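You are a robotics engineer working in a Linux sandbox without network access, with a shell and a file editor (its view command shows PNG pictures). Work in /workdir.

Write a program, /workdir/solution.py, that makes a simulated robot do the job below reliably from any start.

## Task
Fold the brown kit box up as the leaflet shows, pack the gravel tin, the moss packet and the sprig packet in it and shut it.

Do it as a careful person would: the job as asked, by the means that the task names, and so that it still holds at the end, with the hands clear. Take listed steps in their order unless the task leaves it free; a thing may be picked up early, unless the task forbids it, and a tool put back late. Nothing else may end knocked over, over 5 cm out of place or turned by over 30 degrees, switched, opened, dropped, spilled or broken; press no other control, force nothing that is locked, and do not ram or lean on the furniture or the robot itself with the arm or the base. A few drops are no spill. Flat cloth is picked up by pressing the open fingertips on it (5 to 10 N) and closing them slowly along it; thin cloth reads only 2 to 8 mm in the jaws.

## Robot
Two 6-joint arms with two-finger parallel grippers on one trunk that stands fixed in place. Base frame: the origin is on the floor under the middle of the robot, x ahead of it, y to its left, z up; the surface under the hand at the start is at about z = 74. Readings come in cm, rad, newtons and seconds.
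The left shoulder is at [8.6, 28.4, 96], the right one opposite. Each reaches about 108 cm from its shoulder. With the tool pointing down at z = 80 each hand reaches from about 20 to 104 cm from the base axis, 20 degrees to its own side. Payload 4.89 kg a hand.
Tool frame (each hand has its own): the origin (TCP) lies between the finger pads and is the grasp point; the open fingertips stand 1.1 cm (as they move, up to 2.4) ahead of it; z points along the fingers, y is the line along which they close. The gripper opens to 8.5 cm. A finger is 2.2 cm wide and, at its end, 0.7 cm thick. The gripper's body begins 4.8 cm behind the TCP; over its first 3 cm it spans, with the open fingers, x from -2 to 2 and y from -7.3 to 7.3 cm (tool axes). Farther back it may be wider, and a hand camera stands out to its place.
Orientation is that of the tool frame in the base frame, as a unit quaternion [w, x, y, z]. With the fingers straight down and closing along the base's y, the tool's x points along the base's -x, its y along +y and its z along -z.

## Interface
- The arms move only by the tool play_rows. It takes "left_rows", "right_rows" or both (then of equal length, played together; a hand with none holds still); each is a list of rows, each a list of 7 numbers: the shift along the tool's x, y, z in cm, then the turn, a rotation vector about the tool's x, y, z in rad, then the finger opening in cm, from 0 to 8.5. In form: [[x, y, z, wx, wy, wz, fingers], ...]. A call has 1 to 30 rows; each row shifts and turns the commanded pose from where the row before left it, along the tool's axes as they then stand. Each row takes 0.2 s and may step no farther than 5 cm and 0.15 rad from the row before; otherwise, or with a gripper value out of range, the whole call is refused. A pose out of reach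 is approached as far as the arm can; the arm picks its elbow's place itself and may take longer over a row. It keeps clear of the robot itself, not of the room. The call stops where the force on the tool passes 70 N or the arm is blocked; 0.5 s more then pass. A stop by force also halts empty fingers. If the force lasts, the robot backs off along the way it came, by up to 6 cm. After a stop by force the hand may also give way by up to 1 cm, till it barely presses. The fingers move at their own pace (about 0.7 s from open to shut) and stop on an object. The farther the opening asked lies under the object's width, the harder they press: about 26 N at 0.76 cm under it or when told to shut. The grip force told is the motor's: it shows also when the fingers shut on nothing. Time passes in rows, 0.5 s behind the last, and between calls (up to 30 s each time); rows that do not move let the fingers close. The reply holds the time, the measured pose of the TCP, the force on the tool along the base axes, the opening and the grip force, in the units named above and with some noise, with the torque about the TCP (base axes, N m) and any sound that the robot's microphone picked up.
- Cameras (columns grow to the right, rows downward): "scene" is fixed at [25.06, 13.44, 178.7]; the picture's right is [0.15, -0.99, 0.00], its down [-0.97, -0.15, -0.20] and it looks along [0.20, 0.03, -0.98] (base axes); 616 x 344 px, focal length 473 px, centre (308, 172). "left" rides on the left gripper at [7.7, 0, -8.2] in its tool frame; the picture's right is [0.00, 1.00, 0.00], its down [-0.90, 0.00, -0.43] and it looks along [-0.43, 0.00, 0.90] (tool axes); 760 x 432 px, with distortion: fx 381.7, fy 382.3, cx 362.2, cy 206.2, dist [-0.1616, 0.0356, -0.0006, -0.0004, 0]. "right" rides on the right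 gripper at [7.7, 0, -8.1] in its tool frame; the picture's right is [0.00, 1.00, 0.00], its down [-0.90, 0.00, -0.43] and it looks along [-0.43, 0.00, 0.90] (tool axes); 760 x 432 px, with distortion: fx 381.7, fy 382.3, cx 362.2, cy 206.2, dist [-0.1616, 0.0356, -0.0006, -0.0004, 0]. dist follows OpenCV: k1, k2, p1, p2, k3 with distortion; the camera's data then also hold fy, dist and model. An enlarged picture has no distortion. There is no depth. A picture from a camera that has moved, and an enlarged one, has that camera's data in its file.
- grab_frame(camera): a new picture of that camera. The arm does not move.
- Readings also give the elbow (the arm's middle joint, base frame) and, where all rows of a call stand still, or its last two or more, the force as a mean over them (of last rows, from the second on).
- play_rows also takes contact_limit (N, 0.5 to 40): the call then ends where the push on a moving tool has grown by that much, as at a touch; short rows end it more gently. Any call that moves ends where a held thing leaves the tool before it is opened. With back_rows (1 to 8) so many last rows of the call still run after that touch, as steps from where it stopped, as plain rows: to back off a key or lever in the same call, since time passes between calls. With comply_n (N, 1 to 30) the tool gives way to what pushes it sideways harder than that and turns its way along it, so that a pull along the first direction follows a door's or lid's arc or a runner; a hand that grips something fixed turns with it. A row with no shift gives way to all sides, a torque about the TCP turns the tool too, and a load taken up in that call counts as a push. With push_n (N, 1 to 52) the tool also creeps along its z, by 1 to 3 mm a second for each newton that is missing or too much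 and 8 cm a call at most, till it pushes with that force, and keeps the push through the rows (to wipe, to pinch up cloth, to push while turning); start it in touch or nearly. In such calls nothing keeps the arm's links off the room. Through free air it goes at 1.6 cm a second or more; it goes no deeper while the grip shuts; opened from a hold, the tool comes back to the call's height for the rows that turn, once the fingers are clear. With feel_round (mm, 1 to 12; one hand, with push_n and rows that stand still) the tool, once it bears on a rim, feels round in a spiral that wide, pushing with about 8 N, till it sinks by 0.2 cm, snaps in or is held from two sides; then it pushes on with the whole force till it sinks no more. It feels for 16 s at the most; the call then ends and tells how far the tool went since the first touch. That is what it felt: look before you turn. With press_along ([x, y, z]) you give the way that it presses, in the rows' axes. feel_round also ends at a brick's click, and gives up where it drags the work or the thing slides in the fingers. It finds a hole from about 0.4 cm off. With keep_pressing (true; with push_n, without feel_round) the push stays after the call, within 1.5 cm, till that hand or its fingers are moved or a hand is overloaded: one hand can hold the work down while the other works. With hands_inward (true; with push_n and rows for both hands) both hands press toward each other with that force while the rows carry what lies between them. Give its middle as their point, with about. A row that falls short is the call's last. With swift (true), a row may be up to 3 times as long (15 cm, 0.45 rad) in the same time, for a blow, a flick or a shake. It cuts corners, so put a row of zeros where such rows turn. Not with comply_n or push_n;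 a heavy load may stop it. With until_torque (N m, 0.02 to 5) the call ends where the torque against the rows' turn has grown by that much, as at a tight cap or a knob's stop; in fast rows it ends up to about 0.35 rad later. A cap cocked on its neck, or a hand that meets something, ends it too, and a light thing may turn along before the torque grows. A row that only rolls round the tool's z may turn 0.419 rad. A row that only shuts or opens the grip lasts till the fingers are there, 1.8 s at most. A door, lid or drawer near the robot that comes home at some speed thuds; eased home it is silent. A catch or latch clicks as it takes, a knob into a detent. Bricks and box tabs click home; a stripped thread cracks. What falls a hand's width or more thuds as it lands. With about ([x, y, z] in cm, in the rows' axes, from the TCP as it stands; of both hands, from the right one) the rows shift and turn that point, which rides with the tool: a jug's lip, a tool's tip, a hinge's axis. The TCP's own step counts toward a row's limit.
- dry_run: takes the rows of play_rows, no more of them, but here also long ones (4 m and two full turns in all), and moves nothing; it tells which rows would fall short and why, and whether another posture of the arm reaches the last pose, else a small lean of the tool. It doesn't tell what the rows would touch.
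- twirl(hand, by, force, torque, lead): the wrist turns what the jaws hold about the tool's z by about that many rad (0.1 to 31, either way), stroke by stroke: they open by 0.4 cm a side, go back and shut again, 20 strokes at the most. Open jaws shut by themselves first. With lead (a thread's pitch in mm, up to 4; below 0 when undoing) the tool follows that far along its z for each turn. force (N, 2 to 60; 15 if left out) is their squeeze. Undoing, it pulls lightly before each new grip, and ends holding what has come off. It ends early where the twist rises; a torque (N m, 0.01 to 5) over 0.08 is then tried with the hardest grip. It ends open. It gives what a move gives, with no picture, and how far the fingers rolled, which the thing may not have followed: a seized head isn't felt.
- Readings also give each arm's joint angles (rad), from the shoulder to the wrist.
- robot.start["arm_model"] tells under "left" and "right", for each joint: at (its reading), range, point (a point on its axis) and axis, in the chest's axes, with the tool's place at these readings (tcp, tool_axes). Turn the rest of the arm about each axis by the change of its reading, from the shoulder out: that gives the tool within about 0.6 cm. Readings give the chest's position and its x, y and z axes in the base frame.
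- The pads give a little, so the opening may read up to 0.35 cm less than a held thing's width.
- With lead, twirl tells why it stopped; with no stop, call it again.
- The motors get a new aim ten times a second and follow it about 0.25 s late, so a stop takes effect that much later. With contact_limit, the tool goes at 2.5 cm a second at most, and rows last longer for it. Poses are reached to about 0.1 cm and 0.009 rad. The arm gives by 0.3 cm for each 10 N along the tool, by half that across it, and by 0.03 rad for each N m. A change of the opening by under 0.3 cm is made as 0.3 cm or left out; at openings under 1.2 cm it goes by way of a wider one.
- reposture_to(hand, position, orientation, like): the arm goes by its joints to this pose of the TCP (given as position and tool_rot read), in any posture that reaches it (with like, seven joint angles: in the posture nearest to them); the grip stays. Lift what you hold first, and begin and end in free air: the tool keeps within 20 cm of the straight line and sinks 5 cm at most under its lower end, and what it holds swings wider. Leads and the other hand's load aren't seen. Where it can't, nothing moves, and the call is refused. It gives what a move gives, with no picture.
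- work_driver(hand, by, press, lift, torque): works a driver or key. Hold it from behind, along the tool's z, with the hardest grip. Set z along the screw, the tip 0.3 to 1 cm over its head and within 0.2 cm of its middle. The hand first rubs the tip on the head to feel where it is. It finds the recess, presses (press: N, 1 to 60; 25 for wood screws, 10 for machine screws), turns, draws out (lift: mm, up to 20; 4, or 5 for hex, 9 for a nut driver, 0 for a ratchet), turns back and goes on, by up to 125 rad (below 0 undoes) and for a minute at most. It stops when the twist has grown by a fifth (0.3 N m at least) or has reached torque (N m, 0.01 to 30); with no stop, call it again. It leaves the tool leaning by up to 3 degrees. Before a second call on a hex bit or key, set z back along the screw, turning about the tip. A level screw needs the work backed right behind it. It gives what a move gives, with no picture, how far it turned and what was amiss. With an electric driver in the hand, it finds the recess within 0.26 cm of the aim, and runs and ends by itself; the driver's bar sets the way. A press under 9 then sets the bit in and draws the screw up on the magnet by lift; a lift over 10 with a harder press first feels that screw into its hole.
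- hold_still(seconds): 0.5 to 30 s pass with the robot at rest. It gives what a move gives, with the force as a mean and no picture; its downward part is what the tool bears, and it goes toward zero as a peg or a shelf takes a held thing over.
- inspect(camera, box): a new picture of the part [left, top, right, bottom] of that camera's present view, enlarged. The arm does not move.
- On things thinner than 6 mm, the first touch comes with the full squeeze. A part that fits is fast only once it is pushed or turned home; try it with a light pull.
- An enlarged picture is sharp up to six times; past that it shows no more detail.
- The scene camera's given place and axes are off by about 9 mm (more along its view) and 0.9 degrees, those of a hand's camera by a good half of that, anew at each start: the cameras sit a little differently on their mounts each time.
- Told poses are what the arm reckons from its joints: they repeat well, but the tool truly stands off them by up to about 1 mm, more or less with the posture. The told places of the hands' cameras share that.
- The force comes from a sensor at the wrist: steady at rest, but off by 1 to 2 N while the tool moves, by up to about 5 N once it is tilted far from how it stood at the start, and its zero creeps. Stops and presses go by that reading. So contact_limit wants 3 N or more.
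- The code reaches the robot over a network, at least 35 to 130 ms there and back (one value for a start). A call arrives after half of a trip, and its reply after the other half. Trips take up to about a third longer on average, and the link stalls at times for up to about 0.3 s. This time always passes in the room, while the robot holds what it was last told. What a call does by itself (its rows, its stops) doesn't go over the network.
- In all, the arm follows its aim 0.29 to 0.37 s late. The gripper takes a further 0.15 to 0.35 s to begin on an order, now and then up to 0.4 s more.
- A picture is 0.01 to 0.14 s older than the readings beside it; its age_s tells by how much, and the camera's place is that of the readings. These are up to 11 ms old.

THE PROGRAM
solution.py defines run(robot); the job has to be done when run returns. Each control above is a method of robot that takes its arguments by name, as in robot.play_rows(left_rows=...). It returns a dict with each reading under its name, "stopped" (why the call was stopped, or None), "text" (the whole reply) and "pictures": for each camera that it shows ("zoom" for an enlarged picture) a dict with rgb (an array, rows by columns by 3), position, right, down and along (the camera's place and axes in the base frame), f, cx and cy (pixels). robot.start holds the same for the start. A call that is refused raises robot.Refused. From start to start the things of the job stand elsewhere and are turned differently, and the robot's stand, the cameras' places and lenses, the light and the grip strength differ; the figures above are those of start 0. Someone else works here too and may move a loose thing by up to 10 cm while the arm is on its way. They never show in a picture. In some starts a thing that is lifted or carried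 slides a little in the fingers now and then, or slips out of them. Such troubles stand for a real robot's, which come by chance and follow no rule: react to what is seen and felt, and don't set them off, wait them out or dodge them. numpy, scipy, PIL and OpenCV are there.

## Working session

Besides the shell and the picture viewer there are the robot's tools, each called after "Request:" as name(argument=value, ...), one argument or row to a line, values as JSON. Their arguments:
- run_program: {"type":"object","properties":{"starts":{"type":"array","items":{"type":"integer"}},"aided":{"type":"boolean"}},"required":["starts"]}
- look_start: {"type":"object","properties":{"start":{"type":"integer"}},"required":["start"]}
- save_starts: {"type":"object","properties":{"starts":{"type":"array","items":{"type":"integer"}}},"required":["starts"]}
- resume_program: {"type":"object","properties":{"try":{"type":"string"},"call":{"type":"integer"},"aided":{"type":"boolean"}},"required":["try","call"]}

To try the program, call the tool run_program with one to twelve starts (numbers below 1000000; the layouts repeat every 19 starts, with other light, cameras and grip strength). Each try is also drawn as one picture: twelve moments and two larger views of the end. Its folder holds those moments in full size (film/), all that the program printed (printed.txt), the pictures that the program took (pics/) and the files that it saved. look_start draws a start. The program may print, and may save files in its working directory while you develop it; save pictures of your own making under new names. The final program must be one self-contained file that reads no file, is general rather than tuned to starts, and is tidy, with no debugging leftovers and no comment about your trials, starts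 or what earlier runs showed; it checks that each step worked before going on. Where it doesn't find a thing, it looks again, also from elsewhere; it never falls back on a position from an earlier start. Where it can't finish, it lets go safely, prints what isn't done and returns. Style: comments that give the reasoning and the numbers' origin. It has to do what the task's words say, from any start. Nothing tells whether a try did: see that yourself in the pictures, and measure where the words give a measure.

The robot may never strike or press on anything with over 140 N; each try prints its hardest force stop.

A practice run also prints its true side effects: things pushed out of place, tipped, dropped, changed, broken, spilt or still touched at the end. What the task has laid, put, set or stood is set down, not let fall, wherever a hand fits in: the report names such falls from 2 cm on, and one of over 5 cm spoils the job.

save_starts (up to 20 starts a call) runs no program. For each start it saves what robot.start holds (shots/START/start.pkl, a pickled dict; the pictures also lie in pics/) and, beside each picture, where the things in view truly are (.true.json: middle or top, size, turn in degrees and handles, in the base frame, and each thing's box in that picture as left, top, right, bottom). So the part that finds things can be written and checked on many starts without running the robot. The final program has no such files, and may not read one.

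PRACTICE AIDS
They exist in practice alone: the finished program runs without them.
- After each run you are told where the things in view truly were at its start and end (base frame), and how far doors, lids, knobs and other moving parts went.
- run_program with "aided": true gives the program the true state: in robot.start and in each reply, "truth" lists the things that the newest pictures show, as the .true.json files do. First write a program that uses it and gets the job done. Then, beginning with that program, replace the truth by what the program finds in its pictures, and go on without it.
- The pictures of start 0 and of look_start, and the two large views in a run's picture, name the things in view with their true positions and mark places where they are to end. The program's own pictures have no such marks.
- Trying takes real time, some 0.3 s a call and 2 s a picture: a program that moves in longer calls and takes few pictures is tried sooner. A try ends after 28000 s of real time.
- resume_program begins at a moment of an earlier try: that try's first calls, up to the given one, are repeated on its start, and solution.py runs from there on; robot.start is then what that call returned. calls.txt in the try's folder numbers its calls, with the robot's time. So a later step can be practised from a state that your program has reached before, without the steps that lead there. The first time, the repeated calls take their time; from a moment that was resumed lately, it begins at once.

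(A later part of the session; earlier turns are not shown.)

```bash
cd /workdir; cp dev/t2.py dev/t2_050.py
for r in 019 020 021 022; do echo "== $r"; sed -n '/^def run/,$p' runs/${r}_start0/solution.py; tail -22 runs/${r}_start0/printed.txt | cut -c1-170; done
```

```text
== 019
def run(robot):
    b=Bot(robot); b.grip['left']=3.5; b.pic('scene'); b.wait(); B=true_box(b.last)
    R=frame([0,0,-1],x=[0,-1,0]); h='right'
    def w(a,sg,gap=0,r=4.4):
        a=rad(a); n=np.array([np.sin(a),0,-np.cos(a)])*sg
        return W(B,np.array([9.15,-4,0.15])+r*np.array([np.cos(a),0,np.sin(a)])+n*(0.15+gap)+np.array([sg*0.6,0,0]),R,0)
    b.go(right=[W(B,(6,-4,9),R,0),W(B,(6,-4,4.3),R,0)])
    for a in (65,50,35,20,5):
        b.go(right=[w(x,-1) for x in np.linspace(85,a,8)],step=1); b.wait(2); log(b,B,h,f'to{a}')
        b.go(right=[w(x,-1) for x in np.linspace(a,85,8)],step=1); log(b,B,h,'free')
    b.go(right=[w(x,-1) for x in np.linspace(85,5,8)],step=1); b.wait(10); log(b,B,h,f'to{a}')
    b.go(right=[w(x,-1) for x in np.linspace(5,85,8)],step=1); log(b,B,h,'free')
    b.go(right=[W(B,(10,-4,9),R,0),W(B,(16,-4,9),R,0),W(B,(16,-4,1),R,0)])
    for a in (90,110,135):
        b.go(right=[w(x,1) for x in np.linspace(20,a,12)],step=1); b.wait(4); log(b,B,h,f'in{a}')
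        b.go(right=[w(x,1) for x in np.linspace(a,20,12)],step=1); log(b,B,h,'free')
to65    [10.3  -3.94  4.08] [-0.4  0.   0.6] LS=78 RS=62 | [42.7, 22.6, 74.1] -8 t0
free    [ 8.78 -3.94  4.47] [-0.3 -0.2  0. ] LS=78 RS=62 | [42.7, 22.6, 74.1] -8 t0
to50    [11.28 -3.95  3.53] [-0.4 -0.1  0.9] LS=78 RS=49 | [42.7, 22.6, 74.1] -8 t0
free    [ 8.81 -3.96  4.45] [-0.1 -0.3  0. ] LS=78 RS=61 | [42.7, 22.6, 74.1] -8 t0
to35    [12.04 -3.92  2.76] [-0.8 -0.7  1.3] LS=78 RS=36 | [42.7, 22.6, 74.1] -8 t0
free    [ 8.81 -3.96  4.42] [-0.1 -0.1  0.2] LS=78 RS=56 | [42.7, 22.6, 74.1] -8 t0
to20    [12.67 -3.94  1.79] [-1.  -0.8  1.9] LS=78 RS=20 | [42.7, 22.6, 74.1] -8 t0
free    [ 8.78 -3.96  4.4 ] [-0.   0.2  0.2] LS=78 RS=42 | [42.7, 22.6, 74.1] -8 t0
to5     [12.92 -3.92  0.67] [-1.1 -0.6  1.4] LS=78 RS=5 | [42.7, 22.6, 74.1] -8 t0
free    [ 8.8  -3.94  4.45] [-0.2 -0.1 -0.2] LS=78 RS=26 | [42.7, 22.6, 74.1] -8 t0
to5     [12.92 -3.95  0.61] [-0.1 -0.3  1.6] LS=78 RS=5 | [42.7, 22.6, 74.1] -8 t0
free    [ 8.79 -3.98  4.43] [-0.  -0.5 -0.2] LS=78 RS=23 | [42.7, 22.6, 74.1] -8 t0
in90    [ 9.93 -3.95  4.5 ] [ 2.3 -0.5 -0.5] LS=78 RS=95 | [42.7, 22.6, 74.1] -8 t0
free    [13.95 -3.94  1.41] [0.2 0.1 0.3] LS=78 RS=49 | [42.7, 22.6, 74.1] -8 t0
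in110   [ 8.49 -3.92  4.27] [3.1 1.2 0.4] LS=78 RS=111 | [42.7, 22.6, 74.1] -8 t0
free    [13.95 -3.94  1.45] [-0.  -0.4  0.3] LS=78 RS=55 | [42.7, 22.6, 74.1] -8 t0
in135   [ 6.82 -3.97  3.34] [ 2.8 -0.4  1.2] LS=77 RS=133 | [42.7, 22.6, 74.1] -8 t0
free    [13.96 -3.96  1.47] [-0.4 -0.1  0.1] LS=77 RS=76 | [42.7, 22.6, 74.1] -8 t0
== 020
def run(robot):
    b=Bot(robot); b.grip['left']=3.5; b.grip['right']=0; b.pic('scene'); b.wait(); B=true_box(b.last); h='right'
    nudge(b,B,h,-1); nudge(b,B,h,1)
    b.go(right=W(B,(0,-22,12),frame([0,0,-1],x=[-1,0,0]),8.5))
    b.pic('scene')
    w,s=lift(b,B,h,(0,-9.65),(0,-1),10.95,frame([0,0,-1],x=[-1,0,0]),pre=7,top=50,dbg=True)
    L=10.95;a=rad(50)
    b.go(right=[w(L*np.cos(a)+1.0,L*np.sin(a)+0.3),w(L+1,L*np.sin(a)),w(L+2,L*np.sin(a))],step=1.5); log(b,B,h,'out',s)
    b.pic('scene','s0')
nudge   [-10.39  -3.94   3.92] [-10.7   1.3   0.4] LS=92 RS=66 LFE=84 RFE=90 WT=1 | [42.6, 22.7, 74.1] -9 t0
free    [-12.93  -4.04   8.99] [-0.3 -0.2  0. ] LS=78 RS=66 LFE=84 RFE=90 WT=1 | [42.6, 22.7, 74.1] -9 t0
nudge   [10.35 -3.98  3.83] [10.9  1.1 -1.4] LS=78 RS=92 LFE=84 RFE=90 WT=1 | [42.6, 22.7, 74.1] -9 t0
free    [13.   -3.98  8.89] [-0.5 -0.5 -0.2] LS=78 RS=76 LFE=84 RFE=90 WT=1 | [42.5, 22.7, 74.1] -9 t0
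pre10.85 [  0.04 -20.68  -0.01] [-1.5 -6.6  4.7] LS=78 RS=76 LFE=84 RFE=90 WT=0 | [42.6, 22.7, 74.1] -9 t0
l10     [  0.03 -20.46   1.84] [-0.  -5.2  0. ] LS=78 RS=76 LFE=84 RFE=90 FW=6 WT=4 IW=4 | [42.6, 22.7, 74.1] -9 t0
l20     [  0.03 -19.97   3.6 ] [ 0.2 -4.3  0. ] LS=78 RS=76 LFE=84 RFE=90 FW=12 WT=8 IW=7 | [42.6, 22.7, 74.1] -9 t0
l30     [ -0.04 -19.02   5.38] [ 0.2 -0.7 -0.3] LS=78 RS=76 LFE=84 RFE=90 FW=1 | [42.6, 22.7, 74.1] -9 t0
l40     [ -0.02 -17.96   6.89] [-0.1 -0.2 -0.3] LS=78 RS=76 LFE=84 RFE=90 FW=1 | [42.6, 22.7, 74.1] -9 t0
l50     [  0.   -16.56   8.3 ] [-0.1 -0.2 -0.2] LS=78 RS=76 LFE=84 RFE=90 FW=1 | [42.6, 22.7, 74.1] -9 t0
out     [ -0.02 -22.55   8.32] [ 0.1 -0.1  0. ] LS=78 RS=76 LFE=84 RFE=90 FW=1 | [42.6, 22.7, 74.1] -9 t0
== 021
def run(robot):
    b=Bot(robot); b.grip['left']=3.5; b.pic('scene'); b.wait(); B=true_box(b.last); h='right'
    w,s=lift(b,B,h,(0,-9.65),(0,-1),10.95,frame([0,0,-1],x=[-1,0,0]),pre=7,top=60,dbg=True,curl=0.5)
    L=10.95;a=rad(60)
    b.go(right=[w(L*np.cos(a)+1.0,L*np.sin(a)+0.3),w(L+1,L*np.sin(a)),w(L+3,L*np.sin(a))],step=1.5); log(b,B,h,'out',s)
    b.pic('scene','s0')
    H=np.array([-9.65,0.15])
    def fw(a,r=9.5,gap=0):
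        a=rad(a); n=np.array([-np.sin(a),-np.cos(a)])
        return pusher(B,0,H+r*np.array([-np.cos(a),np.sin(a)])+gap*n,n,30)
    R=fw(0)[1]; R=B.R.T@R
    b.go(right=[W(B,(0,-25,9),R,0),W(B,(0,-23,0.8),R,0),W(B,(0,-19.5,0.8),R,0)]); log(b,B,h,'under')
    for a in range(30,91,15):
        b.go(right=[fw(x) for x in (a-10,a-5,a)],step=1); log(b,B,h,f'fw{a}')
    b.pic('scene','s1'); b.pic('left','s1l')
    def iw(f,s=3.8,lean=0):
        f=rad(f); n=np.array([-np.cos(f),np.sin(f)])
        c=np.array([-9.65,5.46])+0.67*np.array([np.sin(f/2),np.cos(f/2)])+s*np.array([np.sin(f),np.cos(f)])
        return pusher(B,0,c,n,lean)
    for f in range(15,166,15):
        b.go(right=[iw(x,lean=max(0,30-x/2)) for x in (f-10,f-5,f)],step=1); log(b,B,h,f'iw{f}')
        if f in (45,90,135,165): b.pic('left',f's2l{f:03d}')
l30     [  0.02 -18.76   5.16] [ 0.7 -6.6  1.6] LS=78 RS=76 LFE=84 RFE=90 FW=12 WT=21 IW=14 | [42.6, 22.7, 74.1] -9 t0
l40     [ -0.05 -17.55   6.59] [ 0.  -0.2 -0.1] LS=78 RS=76 LFE=84 RFE=90 WT=4 IW=-2 | [42.6, 22.7, 74.1] -9 t0
l50     [ -0.03 -16.22   7.92] [-0.1 -0.6 -0.1] LS=78 RS=76 LFE=84 RFE=90 WT=4 IW=-2 | [42.6, 22.7, 74.1] -9 t0
l60     [ -0.   -14.79   8.94] [-0.1 -0.1  0. ] LS=78 RS=76 LFE=84 RFE=90 WT=4 IW=-2 | [42.6, 22.7, 74.1] -9 t0
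out     [ -0.05 -23.6    9.37] [ 0.2 -0.5 -0.2] LS=78 RS=76 LFE=84 RFE=90 WT=4 IW=-2 | [42.6, 22.7, 74.1] -9 t0
under   [  0.05 -19.45   0.85] [ 1.5 -2.5  3.1] LS=78 RS=76 LFE=84 RFE=90 WT=2 IW=-2 | [42.6, 22.7, 74.1] -9 t0
fw30    [  0.08 -18.44   3.54] [ 1.1 -0.7  0. ] LS=78 RS=76 LFE=84 RFE=90 WT=4 IW=-2 | [42.6, 22.7, 74.1] -9 t0
fw45    [  0.02 -17.04   5.6 ] [ 1.  -0.8 -0.2] LS=78 RS=76 LFE=84 RFE=90 WT=4 IW=-2 | [42.6, 22.7, 74.1] -9 t0
fw60    [  0.03 -15.19   7.22] [ 1.2 -0.6 -0.4] LS=78 RS=76 LFE=84 RFE=90 WT=4 IW=-2 | [42.6, 22.7, 74.1] -9 t0
fw75    [ -0.01 -12.96   8.33] [ 1.1 -0.4 -0.3] LS=78 RS=76 LFE=84 RFE=90 WT=4 IW=-2 | [42.6, 22.7, 74.1] -9 t0
fw90    [  0.05 -10.56   8.8 ] [ 0.8 -0.6  0. ] LS=78 RS=76 LFE=84 RFE=90 WT=4 IW=-2 | [42.6, 22.7, 74.1] -9 t0
iw15    [ 0.03 -9.53  9.22] [ 1.  -0.6 -0.2] LS=78 RS=76 LFE=84 RFE=90 WT=4 IW=-2 | [42.6, 22.7, 74.1] -9 t0
iw30    [ 0.06 -8.53  9.  ] [ 0.1 -0.6  0.1] LS=78 RS=76 LFE=84 RFE=90 WT=4 IW=-2 | [42.6, 22.7, 74.1] -9 t0
iw45    [ 0.13 -7.59  8.53] [ 0.  -0.1  0.2] LS=78 RS=76 LFE=84 RFE=90 WT=4 IW=-2 | [42.6, 22.7, 74.1] -9 t0
iw60    [ 0.11 -6.84  7.89] [-0.3  0.1 -0.1] LS=78 RS=76 LFE=84 RFE=90 WT=4 IW=-2 | [42.6, 22.7, 74.1] -9 t0
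iw75    [ 0.16 -6.16  6.99] [-0.7  0.2  0. ] LS=78 RS=76 LFE=84 RFE=90 WT=4 IW=-2 | [42.6, 22.7, 74.1] -9 t0
iw90    [ 0.17 -5.35  5.94] [-0.4 -0.1  0. ] LS=78 RS=76 LFE=84 RFE=90 WT=4 IW=-2 | [42.6, 22.7, 74.1] -9 t0
iw105   [ 0.14 -4.77  4.9 ] [-0.2 -0.2 -0.1] LS=78 RS=76 LFE=84 RFE=90 WT=4 IW=-2 | [42.6, 22.7, 74.1] -9 t0
iw120   [ 0.09 -4.84  3.83] [-0.4  0.   0.1] LS=78 RS=76 LFE=84 RFE=90 WT=4 IW=-2 | [42.6, 22.7, 74.1] -9 t0
iw135   [ 0.18 -5.17  2.85] [-0.1 -0.1  0. ] LS=78 RS=76 LFE=84 RFE=90 WT=4 IW=-2 | [42.6, 22.7, 74.1] -9 t0
iw150   [ 0.12 -5.88  2.04] [-0.5 -0.3  0.1] LS=78 RS=76 LFE=84 RFE=90 WT=4 IW=-2 | [42.6, 22.7, 74.1] -9 t0
iw165   [ 0.13 -6.68  1.43] [-0.1 -0.1  0. ] LS=78 RS=76 LFE=84 RFE=90 WT=4 IW=-2 | [42.6, 22.7, 74.1] -9 t0
== 022
def run(robot):
    b=Bot(robot); b.grip['left']=3.5; b.pic('scene'); b.wait(); B=true_box(b.last); h='right'
    up(b,'left',3); hold(b,B,'left',0,3,30,w=8.5,high=3)
    b.pic('scene'); B=true_box(b.last)
    liftside(b,B,h,1,8.75,-9.65,-8.5,60,7)
    b.pic('scene','s0')
    H=np.array([-9.65,0.15])
    def fw(a,r=9.5,gap=0):
        a=rad(a); n=np.array([-np.sin(a),-np.cos(a)])
        return pusher(B,0,H+r*np.array([-np.cos(a),np.sin(a)])+gap*n,n,30)
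    R=fw(0)[1]; R=B.R.T@R
    b.go(right=[W(B,(0,-23,12),R,0),W(B,(0,-22.5,2.7),R,0),W(B,(0,-19.5,2.7),R,0)]); log(b,B,h,'under')
    for a in range(45,91,15):
        b.go(right=[fw(x) for x in (a-10,a-5,a)],step=1); log(b,B,h,f'fw{a}')
    b.pic('scene','s1'); b.pic('left','s1l')
STOPPED stopped in row 1 (left hand): the held thing left the tool; the commanded pose is now the measured one
pre8.35 [  8.63 -18.03   0.01] [ 7.9 -0.4  2.3] LS=78 RS=76 LFE=84 RFE=90 WT=1 | [42.6, 22.7, 74.1] -9 t0
pre8.47 [  8.63 -18.04   0.01] [3.4 0.  3.7] LS=78 RS=76 LFE=84 RFE=90 WT=1 | [42.6, 22.7, 74.1] -9 t0
pre8.27 [  8.6  -18.04   0.01] [ 8.8 -0.7  2.4] LS=78 RS=76 LFE=84 RFE=90 WT=1 | [42.6, 22.7, 74.1] -9 t0
pre8.45 [  8.6  -18.03   0.01] [ 3.8 -0.3  3.7] LS=78 RS=76 LFE=84 RFE=90 WT=1 | [42.6, 22.7, 74.1] -9 t0
l10     [  8.47 -17.94   1.35] [ 5.5  0.8 -2.5] LS=78 RS=76 LFE=84 RFE=90 FW=10 WT=1 | [42.5, 22.7, 74.1] -9 t0
l20     [  8.42 -17.57   2.77] [ 6.7  0.3 -3.6] LS=78 RS=76 LFE=84 RFE=90 FW=20 WT=3 IW=1 | [42.5, 22.7, 74.1] -9 t0
l30     [  8.4  -16.96   4.14] [ 6.1  0.9 -3.5] LS=78 RS=76 LFE=84 RFE=90 FW=31 WT=3 IW=1 | [42.5, 22.7, 74.1] -9 t0
l40     [  8.38 -16.11   5.35] [ 4.6 -1.9 -2. ] LS=78 RS=76 LFE=84 RFE=90 FW=42 WT=3 IW=2 | [42.5, 22.7, 74.1] -9 t0
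l50     [  8.22 -15.07   6.45] [-0.1 -0.5 -0.8] LS=78 RS=76 LFE=84 RFE=90 FW=15 WT=1 IW=1 | [42.5, 22.7, 74.1] -9 t0
l60     [  8.28 -13.79   7.31] [-0.7 -0.3 -0.6] LS=78 RS=76 LFE=84 RFE=90 FW=15 WT=1 IW=1 | [42.5, 22.7, 74.1] -9 t0
out     [ 10.25 -13.88  13.31] [-0.4 -0.2 -0.7] LS=78 RS=76 LFE=84 RFE=90 FW=15 WT=1 IW=1 | [42.5, 22.7, 74.1] -9 t0
under   [ -0.11 -19.41   2.67] [ 1.  -0.4 -0.2] LS=78 RS=76 LFE=84 RFE=90 FW=10 WT=-1 IW=-1 | [42.5, 22.8, 74.1] -9 t0
fw45    [ -0.06 -17.     5.65] [ 1.2 -0.4 -0.1] LS=78 RS=76 LFE=84 RFE=90 FW=12 WT=-1 IW=-1 | [42.5, 22.8, 74.1] -9 t0
fw60    [  0.01 -15.17   7.23] [ 0.7 -0.4 -0.4] LS=78 RS=76 LFE=84 RFE=90 FW=12 WT=-1 IW=-1 | [42.5, 22.8, 74.1] -9 t0
fw75    [  0.02 -12.93   8.35] [ 0.9 -0.4 -0.1] LS=78 RS=76 LFE=84 RFE=90 FW=12 WT=-1 IW=-1 | [42.5, 22.8, 74.1] -9 t0
fw90    [  0.05 -10.46   8.79] [ 0.6 -0.7 -0.1] LS=78 RS=76 LFE=84 RFE=90 FW=12 WT=-1 IW=-1 | [42.5, 22.8, 74.1] -9 t0
```

```bash
cd /workdir; cat dev/lay.py; cat dev/rect.py; python3 dev/lay.py; ls shots/0 shots/0/pics; cat dev/kin.py
```

```text
import pickle,json,numpy as np,cv2
exec(open('/workdir/dev/base.py').read())
def proj(p,P):
    d=P-np.array(p['position']); z=d@np.array(p['along'])
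    return np.stack([p['cx']+p['f']*(d@np.array(p['right']))/z,p['cy']+p['f']*(d@np.array(p['down']))/z],-1)
S=3; X,Y=np.meshgrid(np.arange(105,10,-1/S),np.arange(85,-60,-1/S),indexing='ij')
ims=[]
for n in range(19):
    s=pickle.load(open(f'/workdir/shots/{n}/start.pkl','rb')); p=s['pictures']['scene']
    uv=proj(p,np.stack([X,Y,X*0+74],-1)).astype(np.float32)
    im=cv2.remap(np.ascontiguousarray(p['rgb'][:,:,::-1]),uv[...,0],uv[...,1],cv2.INTER_LINEAR)
    for x in range(20,101,20): cv2.line(im,(0,int((105-x)*S)),(8,int((105-x)*S)),(0,255,255),1)
    cv2.line(im,(85*S,0),(85*S,95*S),(0,255,255),1); cv2.line(im,(0,int((105-40)*S)),(145*S,int((105-40)*S)),(0,255,255),1)
    cv2.putText(im,str(n),(5,20),0,0.7,(0,0,255),2); ims.append(im)
    T=things({'truth':json.load(open(f'/workdir/shots/{n}/pics/000_scene.true.json'))})
    B=true_box({'truth':list(T.values())},True)
    print(n,B.c[:2].round(0),round(np.degrees(B.a)),'leaf',T['leaflet']['centre'][:2] if 'leaflet' in T else None,T['leaflet']['yaw'] if 'leaflet' in T else None,[B.inv(T[k]['centre'])[:2].round(0).tolist() for k in('gravel tin','moss packet','sprig packet') if k in T])
ims.append(ims[0]*0)
cv2.imwrite('/workdir/pics/m.png',np.vstack([np.hstack(ims[i:i+4]) for i in range(0,20,4)]))
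import pickle,numpy as np,cv2
def project(p,P):
    d=np.asarray(P,float)-p['position']
    z=d@p['along']; x=(d@p['right'])/z; y=(d@p['down'])/z
    if 'dist' in p and p['dist'] is not None:
        k1,k2,p1,p2,k3=p['dist']; r2=x*x+y*y; s=1+k1*r2+k2*r2*r2+k3*r2**3
        x,y=x*s+2*p1*x*y+p2*(r2+2*x*x),y*s+p1*(r2+2*y*y)+2*p2*x*y
    return np.stack([p['f']*x+p['cx'],p.get('fy',p['f'])*y+p['cy']],-1)
if __name__=='__main__':
    out=[]
    for i in range(3):
        p,tr=pickle.load(open(f'runs/004_start0/blank{i}.pkl','rb'))
        a=np.radians(-8.4); c=np.array([42.5,22.5]); S=24
        X,Y=np.meshgrid(np.arange(-17,17,1/S),np.arange(-23,40,1/S),indexing='ij')
        P=np.stack([c[0]+np.cos(a)*X-np.sin(a)*Y,c[1]+np.sin(a)*X+np.cos(a)*Y,0*X+74.3],-1)
        uv=project(p,P).astype(np.float32)
        im=cv2.remap(p['rgb'],uv[...,0],uv[...,1],cv2.INTER_CUBIC)[:,:,::-1].copy()
        for x in range(-15,17,5): cv2.line(im,(0,(x+17)*S),(im.shape[1],(x+17)*S),(255,0,0),1)
        for y in range(-20,40,5): cv2.line(im,((y+23)*S,0),((y+23)*S,im.shape[0]),(255,0,0),1); cv2.putText(im,str(y),((y+23)*S,15),0,0.5,(255,255,255))
        out.append(im)
    cv2.imwrite('pics/m.png',np.vstack([out[0],out[2]]))
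0 [42. 23.] -8 leaf [77.9, 28.3] -91.0 [[12.0, -36.0], [0.0, -42.0], [28.0, -21.0]]
1 [39. 21.] 13 leaf [73.6, 33.8] -98.0 [[-18.0, -23.0], [-8.0, -28.0], [9.0, -37.0]]
2 [39. -2.] -2 leaf [72.2, 20.8] -86.0 [[16.0, -32.0], [-5.0, -31.0], [21.0, -12.0]]
3 [43. 22.] 0 leaf [75.3, 36.8] -91.0 [[-11.0, -33.0], [-0.0, -28.0], [21.0, -29.0]]
4 [50. 21.] -5 leaf [83.7, 18.7] -98.0 [[-12.0, -30.0], [12.0, -37.0], [8.0, -27.0]]
5 [48. 18.] -1 leaf [78.4, 16.1] -103.0 [[1.0, -28.0], [-12.0, -30.0], [16.0, -36.0]]
6 [50.  6.] -19 leaf [85.8, 9.8] -96.0 [[4.0, -29.0], [27.0, -28.0], [26.0, -18.0]]
7 [50.  9.] -2 leaf [81.2, 29.1] -91.0 [[-11.0, -30.0], [17.0, -17.0], [5.0, -36.0]]
8 [39. 20.] -37 leaf [77.5, 27.7] -90.0 [[25.0, -7.0], [28.0, -31.0], [24.0, -20.0]]
9 [40. 25.] 18 leaf [68.3, 37.8] -90.0 [[3.0, -45.0], [-23.0, -30.0], [-13.0, -34.0]]
10 [39. 12.] -19 leaf [77.7, 21.1] -95.0 [[18.0, -23.0], [6.0, -29.0], [29.0, -27.0]]
11 [47. 20.] -11 leaf [77.5, 37.1] -85.0 [[24.0, -19.0], [-4.0, -28.0], [11.0, -34.0]]
12 [47.  8.] -19 leaf [83.0, 17.2] -91.0 [[22.0, -9.0], [24.0, -24.0], [-3.0, -34.0]]
13 [48. 20.] -13 leaf None None [[33.0, -13.0], [10.0, -30.0], [11.0, -44.0]]
14 [50. 10.] 34 leaf [87.4, 13.1] -87.0 [[-24.0, -23.0], [-16.0, -33.0], [-34.0, -27.0]]
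15 [49. 12.] 23 leaf [86.2, 13.7] -88.0 [[-17.0, -26.0], [-4.0, -39.0], [6.0, -41.0]]
16 [51.  8.] 14 leaf [81.3, 2.6] -100.0 [[-17.0, -27.0], [-5.0, -41.0], [-6.0, -28.0]]
17 [40. 20.] 7 leaf [71.2, 27.4] -79.0 [[-2.0, -39.0], [-15.0, -20.0], [9.0, -33.0]]
18 [42. 15.] 1 leaf [69.4, 34.9] -96.0 [[21.0, -19.0], [-14.0, -32.0], [-2.0, -28.0]]
shots/0:
pics
start.pkl

shots/0/pics:
000_left.json
000_left.png
000_left.true.json
000_right.json
000_right.png
000_right.true.json
000_scene.json
000_scene.png
000_scene.true.json
import pickle,numpy as np
from scipy.spatial.transform import Rotation as Rot
S=pickle.load(open('/workdir/shots/9/start.pkl','rb')); AM=S['arm_model']; CH=np.array([0,0,96.])
J=[0,1,3,4,5,6]
def rod(a,t):
    K=np.array([[0,-a[2],a[1]],[a[2],0,-a[0]],[-a[1],a[0],0]]); return np.eye(3)+np.sin(t)*K+(1-np.cos(t))*K@K
class Arm:
    def __init__(s,h):
        m=AM[h]; s.q0=np.array(m['at'])[J]; s.P=np.array(m['point'])[J]+CH; s.A=np.array(m['axis'])[J]; s.A/=np.linalg.norm(s.A,axis=1)[:,None]
        s.t=np.array(m['tcp'])+CH; s.R=np.array(m['tool_axes']).T; s.rng=np.array(m['range'])[J]
    def fk(s,q):
        R=np.eye(3); t=np.zeros(3); P=[];A=[]
        for i in range(6):
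            p=R@s.P[i]+t; a=R@s.A[i]; P.append(p);A.append(a)
            Q=rod(a,q[i]-s.q0[i]); R=Q@R; t=Q@(t-p)+p
        return R@s.t+t,R@s.R,np.array(P),np.array(A)
    def ik(s,p,R,q=None):
        q=s.q0.copy() if q is None else q.copy()
        for it in range(150):
            t,Q,P,A=s.fk(q); e=np.r_[(p-t)/30,Rot.from_matrix(R@Q.T).as_rotvec()]
            if np.abs(e).max()<1e-3: return q
            Jm=np.r_[np.cross(A,t-P).T/30,A.T]
            d=np.linalg.solve(Jm.T@Jm+1e-4*np.eye(6),Jm.T@e); d*=min(1,0.2/np.abs(d).max()); q+=d
        return None
    def segs(s,q):
        t,R,P,A=s.fk(q); z=R[:,2]; w3=P[5]-10*z
        eu=P[2]+A[1]*((P[1]-P[2])@A[1])
        return {'sh':(P[0],P[1]),'up':(P[1],eu),'el':(eu,P[2]),'fore':(P[2],P[3]),'w1':(P[3],P[4]),'w2':(P[4],w3),'w3':(w3,P[5]),'grip':(P[5],t-4.8*z),'cam':(t-8.2*z+7.7*R[:,0],t-12*z+6*R[:,0]),'fing':(t-4.8*z,t)}
ARM={h:Arm(h) for h in('left','right')}
def sd(a,b):
    u=np.linspace(0,1,25)[:,None]; X=a[0]+u*(a[1]-a[0]); Y=b[0]+u*(b[1]-b[0])
    return np.sqrt(((X[:,None]-Y[None])**2).sum(-1).min())
def pairs(ql,qr,n=4):
    L=ARM['left'].segs(ql); R=ARM['right'].segs(qr)
    return sorted((round(sd(L[a],R[b]),1),a,b) for a in L for b in R)[:n]
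```

View /workdir/pics/m.png

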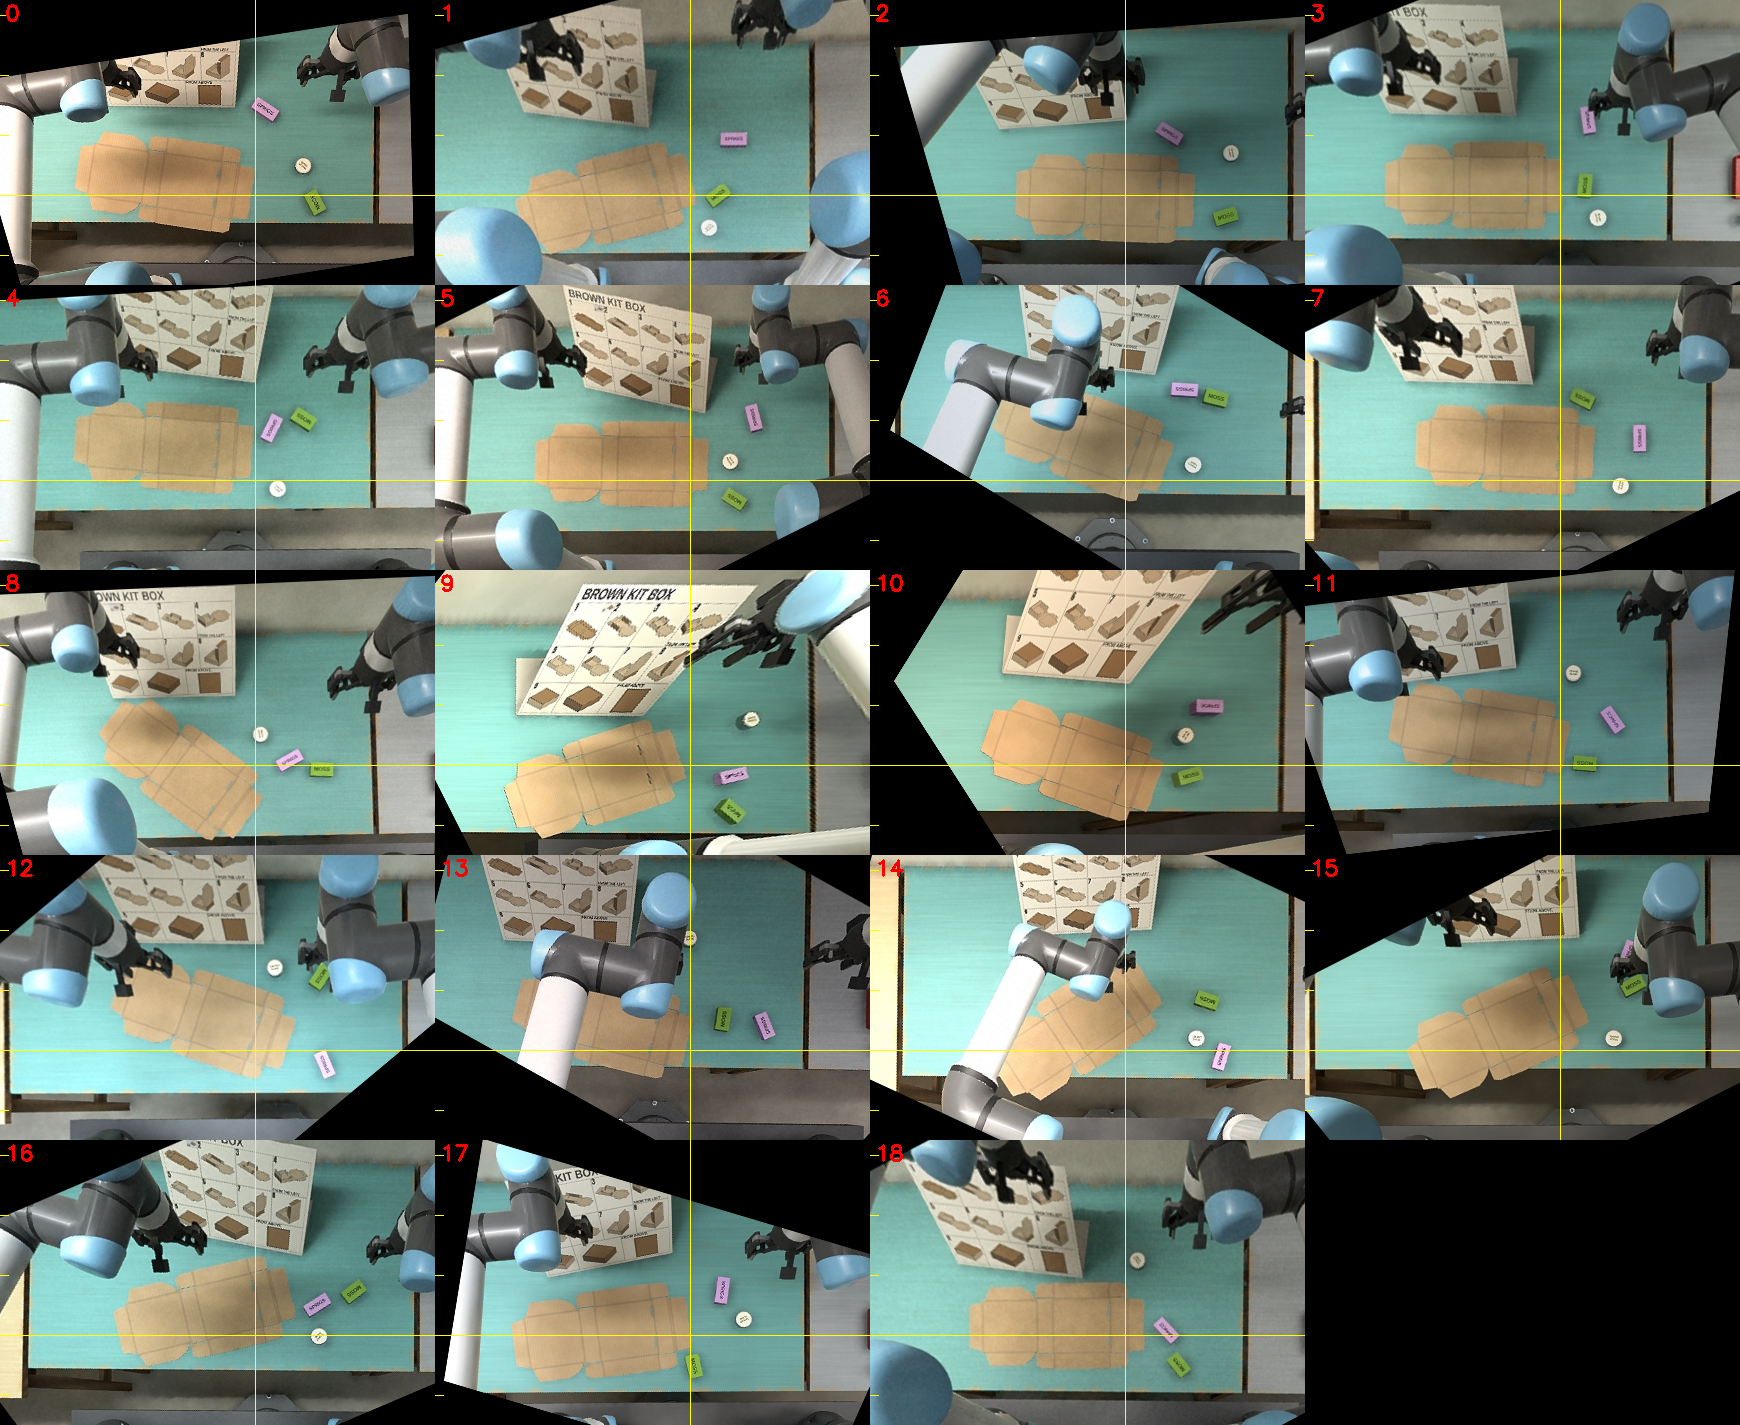

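```bash
cd /workdir; for r in 029 030 031 032; do echo "== $r"; cut -c1-170 runs/${r}_start0/printed.txt; done; python3 - <<'EOF'
import json
t=json.load(open('/workdir/shots/0/pics/000_scene.true.json'))
for x in (t['things'] if isinstance(t,dict) else t)[:8]: print(x)
import pickle
s=pickle.load(open('/workdir/shots/0/start.pkl','rb')); print(s.keys()); print({k:(v if k!='rgb' else v.shape) for k,v in s['pictures']['left'].items()}); print(s['text'][:600])
EOF
```

```text
== 029
under   [ -1.05 -20.04   0.86] [ 0.9 -1.4 -0.2] LS=78 RS=90 LFE=84 RFE=90 FW=18 WT=1 IW=1 | [42.6, 22.7, 74.1] -9 t0
fw90    [ -1.   -10.43   9.55] [ 1.  -2.1 -0.6] LS=77 RS=90 LFE=88 RFE=90 FW=85 WT=6 IW=5 | [42.6, 22.7, 74.1] -9 t0
iw20    [-1.04 -9.14  9.19] [ 1.3 -2.5  1.3] LS=77 RS=90 LFE=92 RFE=90 FW=90 WT=9 IW=8 | [42.6, 22.7, 74.1] -9 t0
iw40    [-1.02 -8.08  8.77] [-0.1 -3.7  3.6] LS=77 RS=90 LFE=93 RFE=93 FW=91 WT=20 IW=13 | [42.6, 22.7, 74.1] -9 t0
iw60    [-1.03 -7.08  8.03] [-0.8 -5.   3.6] LS=78 RS=90 LFE=97 RFE=106 FW=91 WT=35 IW=15 | [42.6, 22.7, 74.1] -9 t0
iw80    [-1.01 -5.99  7.03] [-0.1 -3.8  2.9] LS=81 RS=90 LFE=103 RFE=107 FW=91 WT=55 IW=15 | [42.6, 22.7, 74.1] -9 t0
iw100   [-1.07 -5.    5.8 ] [ 0.2 -3.5  6.3] LS=86 RS=90 LFE=106 RFE=108 FW=91 WT=72 IW=17 | [42.6, 22.7, 74.1] -9 t0
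iw120   [-0.97 -4.72  4.64] [-0.8 -2.5 13. ] LS=86 RS=90 LFE=103 RFE=104 FW=91 WT=50 IW=57 | [42.6, 22.7, 74.1] -9 t0
iw140   [-1.03 -5.48  3.04] [-0.4  2.4  2.7] LS=88 RS=90 LFE=89 RFE=90 FW=87 WT=75 IW=58 | [42.6, 22.7, 74.1] -9 t0
iw160   [-0.97 -6.38  2.63] [0.3 5.7 0.3] LS=88 RS=90 LFE=89 RFE=90 FW=88 WT=75 IW=72 | [42.6, 22.6, 74.1] -9 t0
iw180   [-1.   -7.22  2.59] [ 0.3  7.6 -0.8] LS=88 RS=90 LFE=89 RFE=90 FW=88 WT=75 IW=87 | [42.6, 22.5, 74.1] -8 t0
(-0.3, 0) [-1.01 -7.28  2.7 ] [ 0.9  6.6 -0.9] LS=88 RS=90 LFE=89 RFE=90 FW=88 WT=74 IW=86 | [42.6, 22.5, 74.1] -8 t0
(-0.3, -0.3) [-1.01 -7.28  2.64] [-0.6  2.7  3.9] LS=88 RS=90 LFE=89 RFE=90 FW=88 WT=75 IW=87 | [42.6, 22.5, 74.1] -8 t0
(-0.3, -0.6) [-0.98 -7.31  2.32] [0.4 3.5 4.9] LS=88 RS=90 LFE=90 RFE=90 FW=89 WT=77 IW=89 | [42.6, 22.5, 74.1] -8 t0
(-0.3, -0.9) [-1.05 -7.28  1.92] [0.4 3.2 3.4] LS=88 RS=90 LFE=90 RFE=90 FW=89 WT=77 IW=90 | [42.6, 22.5, 74.1] -8 t0
(-0.3, -1.2) [-1.04 -7.29  1.57] [-0.6  2.9  2.9] LS=88 RS=90 LFE=90 RFE=90 FW=89 WT=77 IW=92 | [42.6, 22.5, 74.1] -8 t0
(-0.3, -1.5) [-1.03 -7.28  1.54] [-1.4  2.   8.3] LS=88 RS=90 LFE=90 RFE=90 FW=89 WT=78 IW=92 | [42.6, 22.5, 74.1] -8 t0
back    [-1.01 -6.15  2.69] [-0.8  1.4  0.5] LS=88 RS=90 LFE=89 RFE=90 FW=87 WT=65 IW=77 | [42.6, 22.5, 74.1] -8 t0
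== 030
0       [-1.   -6.04  7.04] [-0.  -3.1  2.8] LS=81 RS=90 LFE=103 RFE=107 FW=91 WT=56 IW=15 | [42.6, 22.7, 74.1] -9 t0
flat    [-1.01 -5.66  6.11] [-0.3 -3.8  5.6] LS=84 RS=90 LFE=107 RFE=109 FW=91 WT=68 IW=16 | [42.6, 22.7, 74.1] -9 t0
w1.4    [-0.99 -5.91  6.  ] [0.  1.2 4.1] LS=85 RS=90 LFE=103 RFE=90 FW=88 WT=73 IW=15 | [42.6, 22.7, 74.1] -9 t0
w2.8    [-1.03 -5.86  5.99] [-0.8  1.5  4.2] LS=86 RS=90 LFE=100 RFE=90 FW=87 WT=76 IW=14 | [42.6, 22.7, 74.1] -9 t0
w4.0    [-1.03 -5.85  5.99] [-0.8  1.3  3.5] LS=86 RS=90 LFE=100 RFE=90 FW=88 WT=76 IW=13 | [42.6, 22.7, 74.1] -9 t0
z5.3    [-1.03 -6.    5.3 ] [-0.3  0.2  5.7] LS=89 RS=90 LFE=98 RFE=90 FW=87 WT=85 IW=14 | [42.6, 22.7, 74.1] -9 t0
STOPPED stopped in row 2 (right hand): the held thing left the tool; the commanded pose is now the measured one
z4.5    [-1.02 -5.99  4.66] [ 0.2 -0.6  2.9] LS=91 RS=90 LFE=95 RFE=90 FW=88 WT=95 IW=12 | [42.6, 22.7, 74.1] -9 t0
z3.7    [-1.02 -5.97  3.94] [-0.3  0.6  7.5] LS=92 RS=90 LFE=94 RFE=90 FW=89 WT=94 IW=24 | [42.6, 22.7, 74.1] -9 t0
z2.8    [-1.02 -6.06  2.86] [-0.5  0.3  4.5] LS=91 RS=90 LFE=91 RFE=90 FW=89 WT=98 IW=36 | [42.6, 22.7, 74.1] -9 t0
z1.9    [-1.03 -6.09  1.94] [-0.   0.9  3.9] LS=91 RS=90 LFE=90 RFE=90 FW=89 WT=98 IW=43 | [42.6, 22.7, 74.1] -9 t0
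STOPPED stopped in row 2 (right hand): the held thing left the tool; the commanded pose is now the measured one
w3      [-1.03 -6.82  1.57] [1.2 2.2 0.9] LS=91 RS=90 LFE=90 RFE=90 FW=89 WT=97 IW=54 | [42.6, 22.7, 74.1] -9 t0
w2      [-0.97 -7.81  1.48] [1.5 7.7 3.2] LS=90 RS=90 LFE=90 RFE=90 FW=89 WT=97 IW=63 | [42.6, 22.6, 74.1] -9 t0
shut    [-0.95 -9.03  1.53] [-0.4  5.5  8. ] LS=90 RS=90 LFE=90 RFE=90 FW=89 WT=88 IW=76 | [42.6, 22.5, 74.1] -8 t0
2.07
z0.9    [-0.94 -9.05  1.53] [-1.7  5.4 12.1] LS=90 RS=90 LFE=90 RFE=90 FW=89 WT=87 IW=77 | [42.6, 22.5, 74.1] -8 t0
z0.6    [-0.93 -9.06  1.53] [-2.3  3.  21.6] LS=90 RS=90 LFE=90 RFE=90 FW=89 WT=86 IW=78 | [42.6, 22.5, 74.1] -8 t0
z0.3    [-0.93 -9.07  1.53] [-3.1 -1.5 29.1] LS=90 RS=90 LFE=90 RFE=90 FW=89 WT=86 IW=79 | [42.6, 22.5, 74.1] -8 t0
== 031
0       [-1.07 -8.81  1.52] [-0.4  5.1  7.7] LS=90 RS=90 LFE=90 RFE=90 FW=89 WT=87 IW=77 | [42.6, 22.5, 74.1] -8 t0
z1.5    [-1.1  -8.85  1.54] [1.2 5.5 1.1] LS=90 RS=90 LFE=90 RFE=90 FW=89 WT=84 IW=81 | [42.6, 22.5, 74.1] -8 t0
2.0 []
z1.8    [-1.16 -9.18  1.68] [ 0.3 -2.3 -1.1] LS=88 RS=90 LFE=90 RFE=90 FW=90 WT=71 IW=109 | [42.6, 22.6, 74.2] -9 t0
0.92 []
z2.1    [-1.16 -9.15  1.86] [ 0.6 -1.4 -5.7] LS=88 RS=91 LFE=90 RFE=90 FW=90 WT=71 IW=109 BW=0 | [42.6, 22.7, 74.3] -9 t1
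0.92 []
z1.8    [-1.13 -9.15  1.79] [-0.4 -0.7 -1.3] LS=88 RS=91 LFE=90 RFE=90 FW=90 WT=71 IW=109 | [42.6, 22.7, 74.3] -9 t1
0.92 []
z1.5    [-1.18 -9.11  1.66] [-3.8 -1.8  4. ] LS=88 RS=90 LFE=90 RFE=90 FW=90 WT=71 IW=109 | [42.6, 22.7, 74.2] -9 t0
0.92 []
z1.2    [-1.18 -9.11  1.65] [-4.3 -3.8 11.8] LS=88 RS=90 LFE=90 RFE=90 FW=90 WT=72 IW=109 | [42.6, 22.7, 74.1] -9 t0
0.92 []
z0.9    [-1.17 -9.12  1.64] [-5.4 -5.6 18.6] LS=88 RS=90 LFE=90 RFE=90 FW=90 WT=72 IW=108 | [42.6, 22.7, 74.1] -9 t0
0.92 []
z0.6    [-1.17 -9.1   1.62] [-3.8 -6.7 24.9] LS=88 RS=90 LFE=90 RFE=90 FW=90 WT=74 IW=107 | [42.6, 22.7, 74.1] -9 t0
0.92 []
open    [-1.19 -9.13  1.27] [-0.6 -0.4  0.4] LS=88 RS=90 LFE=90 RFE=90 FW=90 WT=76 IW=103 | [42.6, 22.7, 74.1] -9 t0
up      [-1.14 -9.14  9.95] [-0.5 -0.3  0. ] LS=88 RS=90 LFE=90 RFE=90 FW=90 WT=76 IW=103 | [42.6, 22.7, 74.1] -9 t0
== 032
0       [-1.04 -9.34  9.95] [-0.2 -0.4 -0.2] LS=88 RS=90 LFE=90 RFE=90 FW=90 WT=77 IW=102 | [42.6, 22.7, 74.1] -9 t0
z5.8    [-0.96 -8.87  5.75] [-0.3 -0.1  0.2] LS=89 RS=90 LFE=90 RFE=90 FW=90 WT=77 IW=102 | [42.6, 22.7, 74.1] -9 t0
[]
z5.5    [-1.   -8.88  5.68] [-0.1 -0.2  3.8] LS=89 RS=90 LFE=90 RFE=90 FW=90 WT=80 IW=100 | [42.6, 22.7, 74.1] -9 t0
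[]
z5.2    [-1.01 -8.83  5.64] [-1.1 -1.3 10.8] LS=89 RS=90 LFE=90 RFE=90 FW=90 WT=81 IW=98 | [42.6, 22.7, 74.1] -9 t0 heard: click, click
['heard: click, click']
z4.9    [-0.98 -8.76  5.63] [-1.7 -2.9 15. ] LS=89 RS=90 LFE=91 RFE=90 FW=90 WT=81 IW=98 | [42.6, 22.7, 74.1] -9 t0
[]
z4.6    [-0.98 -8.73  5.54] [-2.9 -2.1 20.6] LS=89 RS=90 LFE=91 RFE=90 FW=90 WT=89 IW=91 | [42.6, 22.7, 74.1] -9 t0
[]
z4.3    [-0.98 -8.73  5.5 ] [-4.  -3.8 25.4] LS=89 RS=90 LFE=90 RFE=90 FW=90 WT=91 IW=88 | [42.6, 22.7, 74.1] -9 t0
[]
up      [-0.99 -8.86  9.95] [-0.4 -0.7 -0.2] LS=90 RS=90 LFE=90 RFE=90 FW=90 WT=94 IW=85 | [42.6, 22.7, 74.1] -9 t0
up      [-1.   -8.88  9.97] [-0.5 -0.4 -0.2] LS=90 RS=90 LFE=90 RFE=90 FW=90 WT=94 IW=85 | [42.6, 22.7, 74.1] -9 t0
up      [-0.99 -8.85  9.95] [-0.2 -0.5  0.1] LS=90 RS=90 LFE=90 RFE=90 FW=90 WT=94 IW=85 | [42.2, 22.8, 74.1] -9 t0
{'name': 'brown kit box', 'centre': [42.5, 22.5, 74.1], 'size': [18.3, 19.3, 0.3], 'yaw': -8.0, 'tilt': 0, 'foot_top_z': [74.0, 74.3], 'box': [230, 131, 337, 233]}
{'name': 'gravel tin', 'centre': [48.6, -15.0, 75.0], 'size': [5.3, 5.3, 2.0], 'yaw': -128.0, 'tilt': 0, 'foot_top_z': [74.0, 76.0], 'box': [440, 167, 466, 192]}
{'name': 'brown kit box inside', 'top': [42.5, 22.7, 74.3], 'size': [15.6, 15.6], 'yaw': -8.0}
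{'name': 'moss packet', 'centre': [36.6, -18.9, 75.0], 'size': [7.5, 4.5, 2.0], 'yaw': 28.0, 'tilt': 0, 'foot_top_z': [74.0, 76.0], 'box': [449, 216, 483, 256]}
{'name': 'sprig packet', 'centre': [67.0, -2.5, 75.0], 'size': [8.5, 4.0, 2.0], 'yaw': -123.0, 'tilt': 0, 'foot_top_z': [74.0, 76.0], 'box': [387, 75, 427, 113]}
{'name': 'leaflet', 'centre': [77.9, 28.3, 87.3], 'size': [42.0, 19.3, 26.5], 'yaw': -91.0, 'tilt': 0, 'foot_top_z': [74.0, 100.5], 'box': [190, 0, 384, 84]}
{'name': 'brown kit box right lid wing', 'centre': [56.8, 45.1, 74.1], 'handles': [[58.5, 46.1, 74.1]], 'moves': 'turns', 'axis': [-0.15, -0.99, 0.0], 'pivot': [54.6, 45.1, 74.1], 'now': 0.0, 'shut_open': [90.0, 0.0], 'box': [163, 89, 232, 125]}
{'name': 'brown kit box right back ear', 'centre': [56.0, 32.9, 74.1], 'handles': [[55.9, 35.2, 74.1]], 'moves': 'turns', 'axis': [0.99, -0.15, 0.0], 'pivot': [55.6, 30.0, 74.1], 'now': 0.0, 'shut_open': [90.0, 0.0], 'box': [234, 106, 265, 130]}
dict_keys(['stopped', 'text', 'time_s', 'left_position', 'left_tool_rot', 'left_wrist_force', 'left_moment', 'left_grip_width', 'left_finger_force', 'left_joint angles', 'left_elbow', 'right_position', 'right_tool_rot', 'right_wrist_force', 'right_moment', 'right_grip_width', 'right_finger_force', 'right_joint angles', 'right_elbow', 'chest position', 'chest axes', 'pictures', 'arm_model'])
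{'position': array([ 53.22,  38.93, 108.9 ]), 'right': array([3.e-04, 1.e+00, 1.e-03]), 'down': array([ 9.027e-01, -7.000e-04,  4.302e-01]), 'along': array([ 4.302e-01,  8.000e-04, -9.027e-01]), 'f': 381.7, 'cx': 362.2, 'cy': 206.2, 'fy': 382.3, 'dist': array([-0.1616,  0.0356, -0.0006, -0.0004,  0.    ]), 'model': 'radial', 'age_s': 0.046, 'rgb': (432, 760, 3)}
time_s: 0.0
left_position: [60.87, 38.89, 100.84]
left_tool_rot: [0.0, 0.0, 1.0, 0.0]
left_wrist_force: [0.0, 0.0, 0.0]
left_moment: [0.0, 0.0, 0.0]
left_grip_width: 8.51
left_finger_force: 0.0
left_joint angles: [-0.19, 0.148, 0.0, 1.759, 1.908, 1.571, -0.188]
left_elbow: [12.31, 42.51, 137.99]
right_position: [63.97, -12.87, 100.14]
right_tool_rot: [-0.001, 0.0, 1.0, 0.0]
right_wrist_force: [0.0, 0.0, 0.0]
right_moment: [0.0, 0.0, 0.0]
right_grip_width: 8.51
right_finger_force: 0.1
right_joint angles: [0.257, 0.384, 0.0, 1.473, 1.855, 1.569, 0.257]
right_elbow: [21.2, -37.29, 135.38]
chest p
```

```bash
cd /workdir; grep -h -i -E "reach|short|STOPPED|body" runs/*/printed.txt | sed 's/[0-9]\+/N/g' | cut -c1-330 | sort | uniq -c | sort -rn | head -20; python3 - <<'EOF'
import json
t=json.load(open('/workdir/shots/0/pics/000_scene.true.json'))
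t=t['things'] if isinstance(t,dict) else t
for x in t: print(x['name'],x.get('centre'),x.get('pivot'))
EOF
```

```text
     11 STOPPED stopped in row N (right hand): the held thing left the tool; the commanded pose is now the measured one
      5 STOPPED stopped in row N (left hand): the held thing left the tool; the commanded pose is now the measured one
      3 left hand would fall short: row N, N, N (row N: the arm would meet the robot's body; short by N.N cm and N.N rad; no clear posture reaches the last pose from here)
      3 STOPPED stopped in row N (right hand): the force on the tool passed its limit at N N (the readings are from after the stop); the commanded pose is now the measured one
      2 dict_keys(['stopped', 'text', 'time_s', 'left_position', 'left_tool_rot', 'left_wrist_force', 'left_moment', 'left_grip_width', 'left_finger_force', 'left_joint angles', 'left_elbow', 'right_position', 'right_tool_rot', 'right_wrist_force', 'right_moment', 'right_grip_width', 'right_finger_force', 'right_joint angles', 'right_el
      2     raise RuntimeError([l for l in s.last['text'].split('\n') if 'out of reach' in l])
      1 {'stopped': None, 'text': "left hand would fall short: row N (row N: the arm would meet the robot's body; short by N.N cm and N.N rad; no clear posture reaches the last pose from here; it does with the tool turned by [-N.N, N.N, -N.N] rad about the base axes)", 'left hand would fall short': "row N (row N: the arm would meet the 
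      1 stopped in row N (right hand): the force on the tool changed by as much as was asked; the commanded pose now lies on the row's line, as far along as the tool got
      1 left hand would fall short: row N, N, N, N, N, N, N (row N: the arm would meet the robot's body; short by N.N cm and N.N rad; no clear posture reaches the last pose from here)
      1 left hand out of reach, approached as far as the arm can: row N (row N: the arm would meet the robot's body; short by N.N cm and N.N rad)
      1 STOPPED stopped in row N (right hand): the force on the tool changed by as much as was asked; the commanded pose now lies on the row's line, as far along as the tool got
      1 STOPPED stopped in row N (left hand): the force on the tool changed by as much as was asked; the commanded pose now lies on the row's line, as far along as the tool got
      1 RuntimeError: ['right hand out of reach, approached as far as the arm can: row N (row N: the arm would meet the other arm; short by N.N cm and N.N rad)']
      1 RuntimeError: ['right hand out of reach, approached as far as the arm can: row N (row N: joint N at its end (N is at the shoulder); short by N.N cm and N.N rad)']
brown kit box [42.5, 22.5, 74.1] None
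gravel tin [48.6, -15.0, 75.0] None
brown kit box inside None None
moss packet [36.6, -18.9, 75.0] None
sprig packet [67.0, -2.5, 75.0] None
leaflet [77.9, 28.3, 87.3] None
brown kit box right lid wing [56.8, 45.1, 74.1] [54.6, 45.1, 74.1]
brown kit box right back ear [56.0, 32.9, 74.1] [55.6, 30.0, 74.1]
brown kit box lid [46.0, 46.4, 74.1] [44.7, 37.3, 74.1]
brown kit box back wall [44.3, 34.7, 74.1] [43.9, 32.1, 74.1]
brown kit box right side [54.2, 20.8, 74.1] [51.5, 21.2, 74.1]
brown kit box lid flap [47.7, 57.6, 74.1] [47.4, 55.4, 74.1]
brown kit box right front ear [52.4, 8.6, 74.1] [52.9, 11.5, 74.1]
brown kit box left lid wing [35.4, 48.3, 74.1] [37.4, 47.7, 74.1]
brown kit box left back ear [32.6, 36.4, 74.1] [32.1, 33.5, 74.1]
brown kit box inner wall [39.8, 4.4, 74.1] [40.2, 7.0, 74.1]
```

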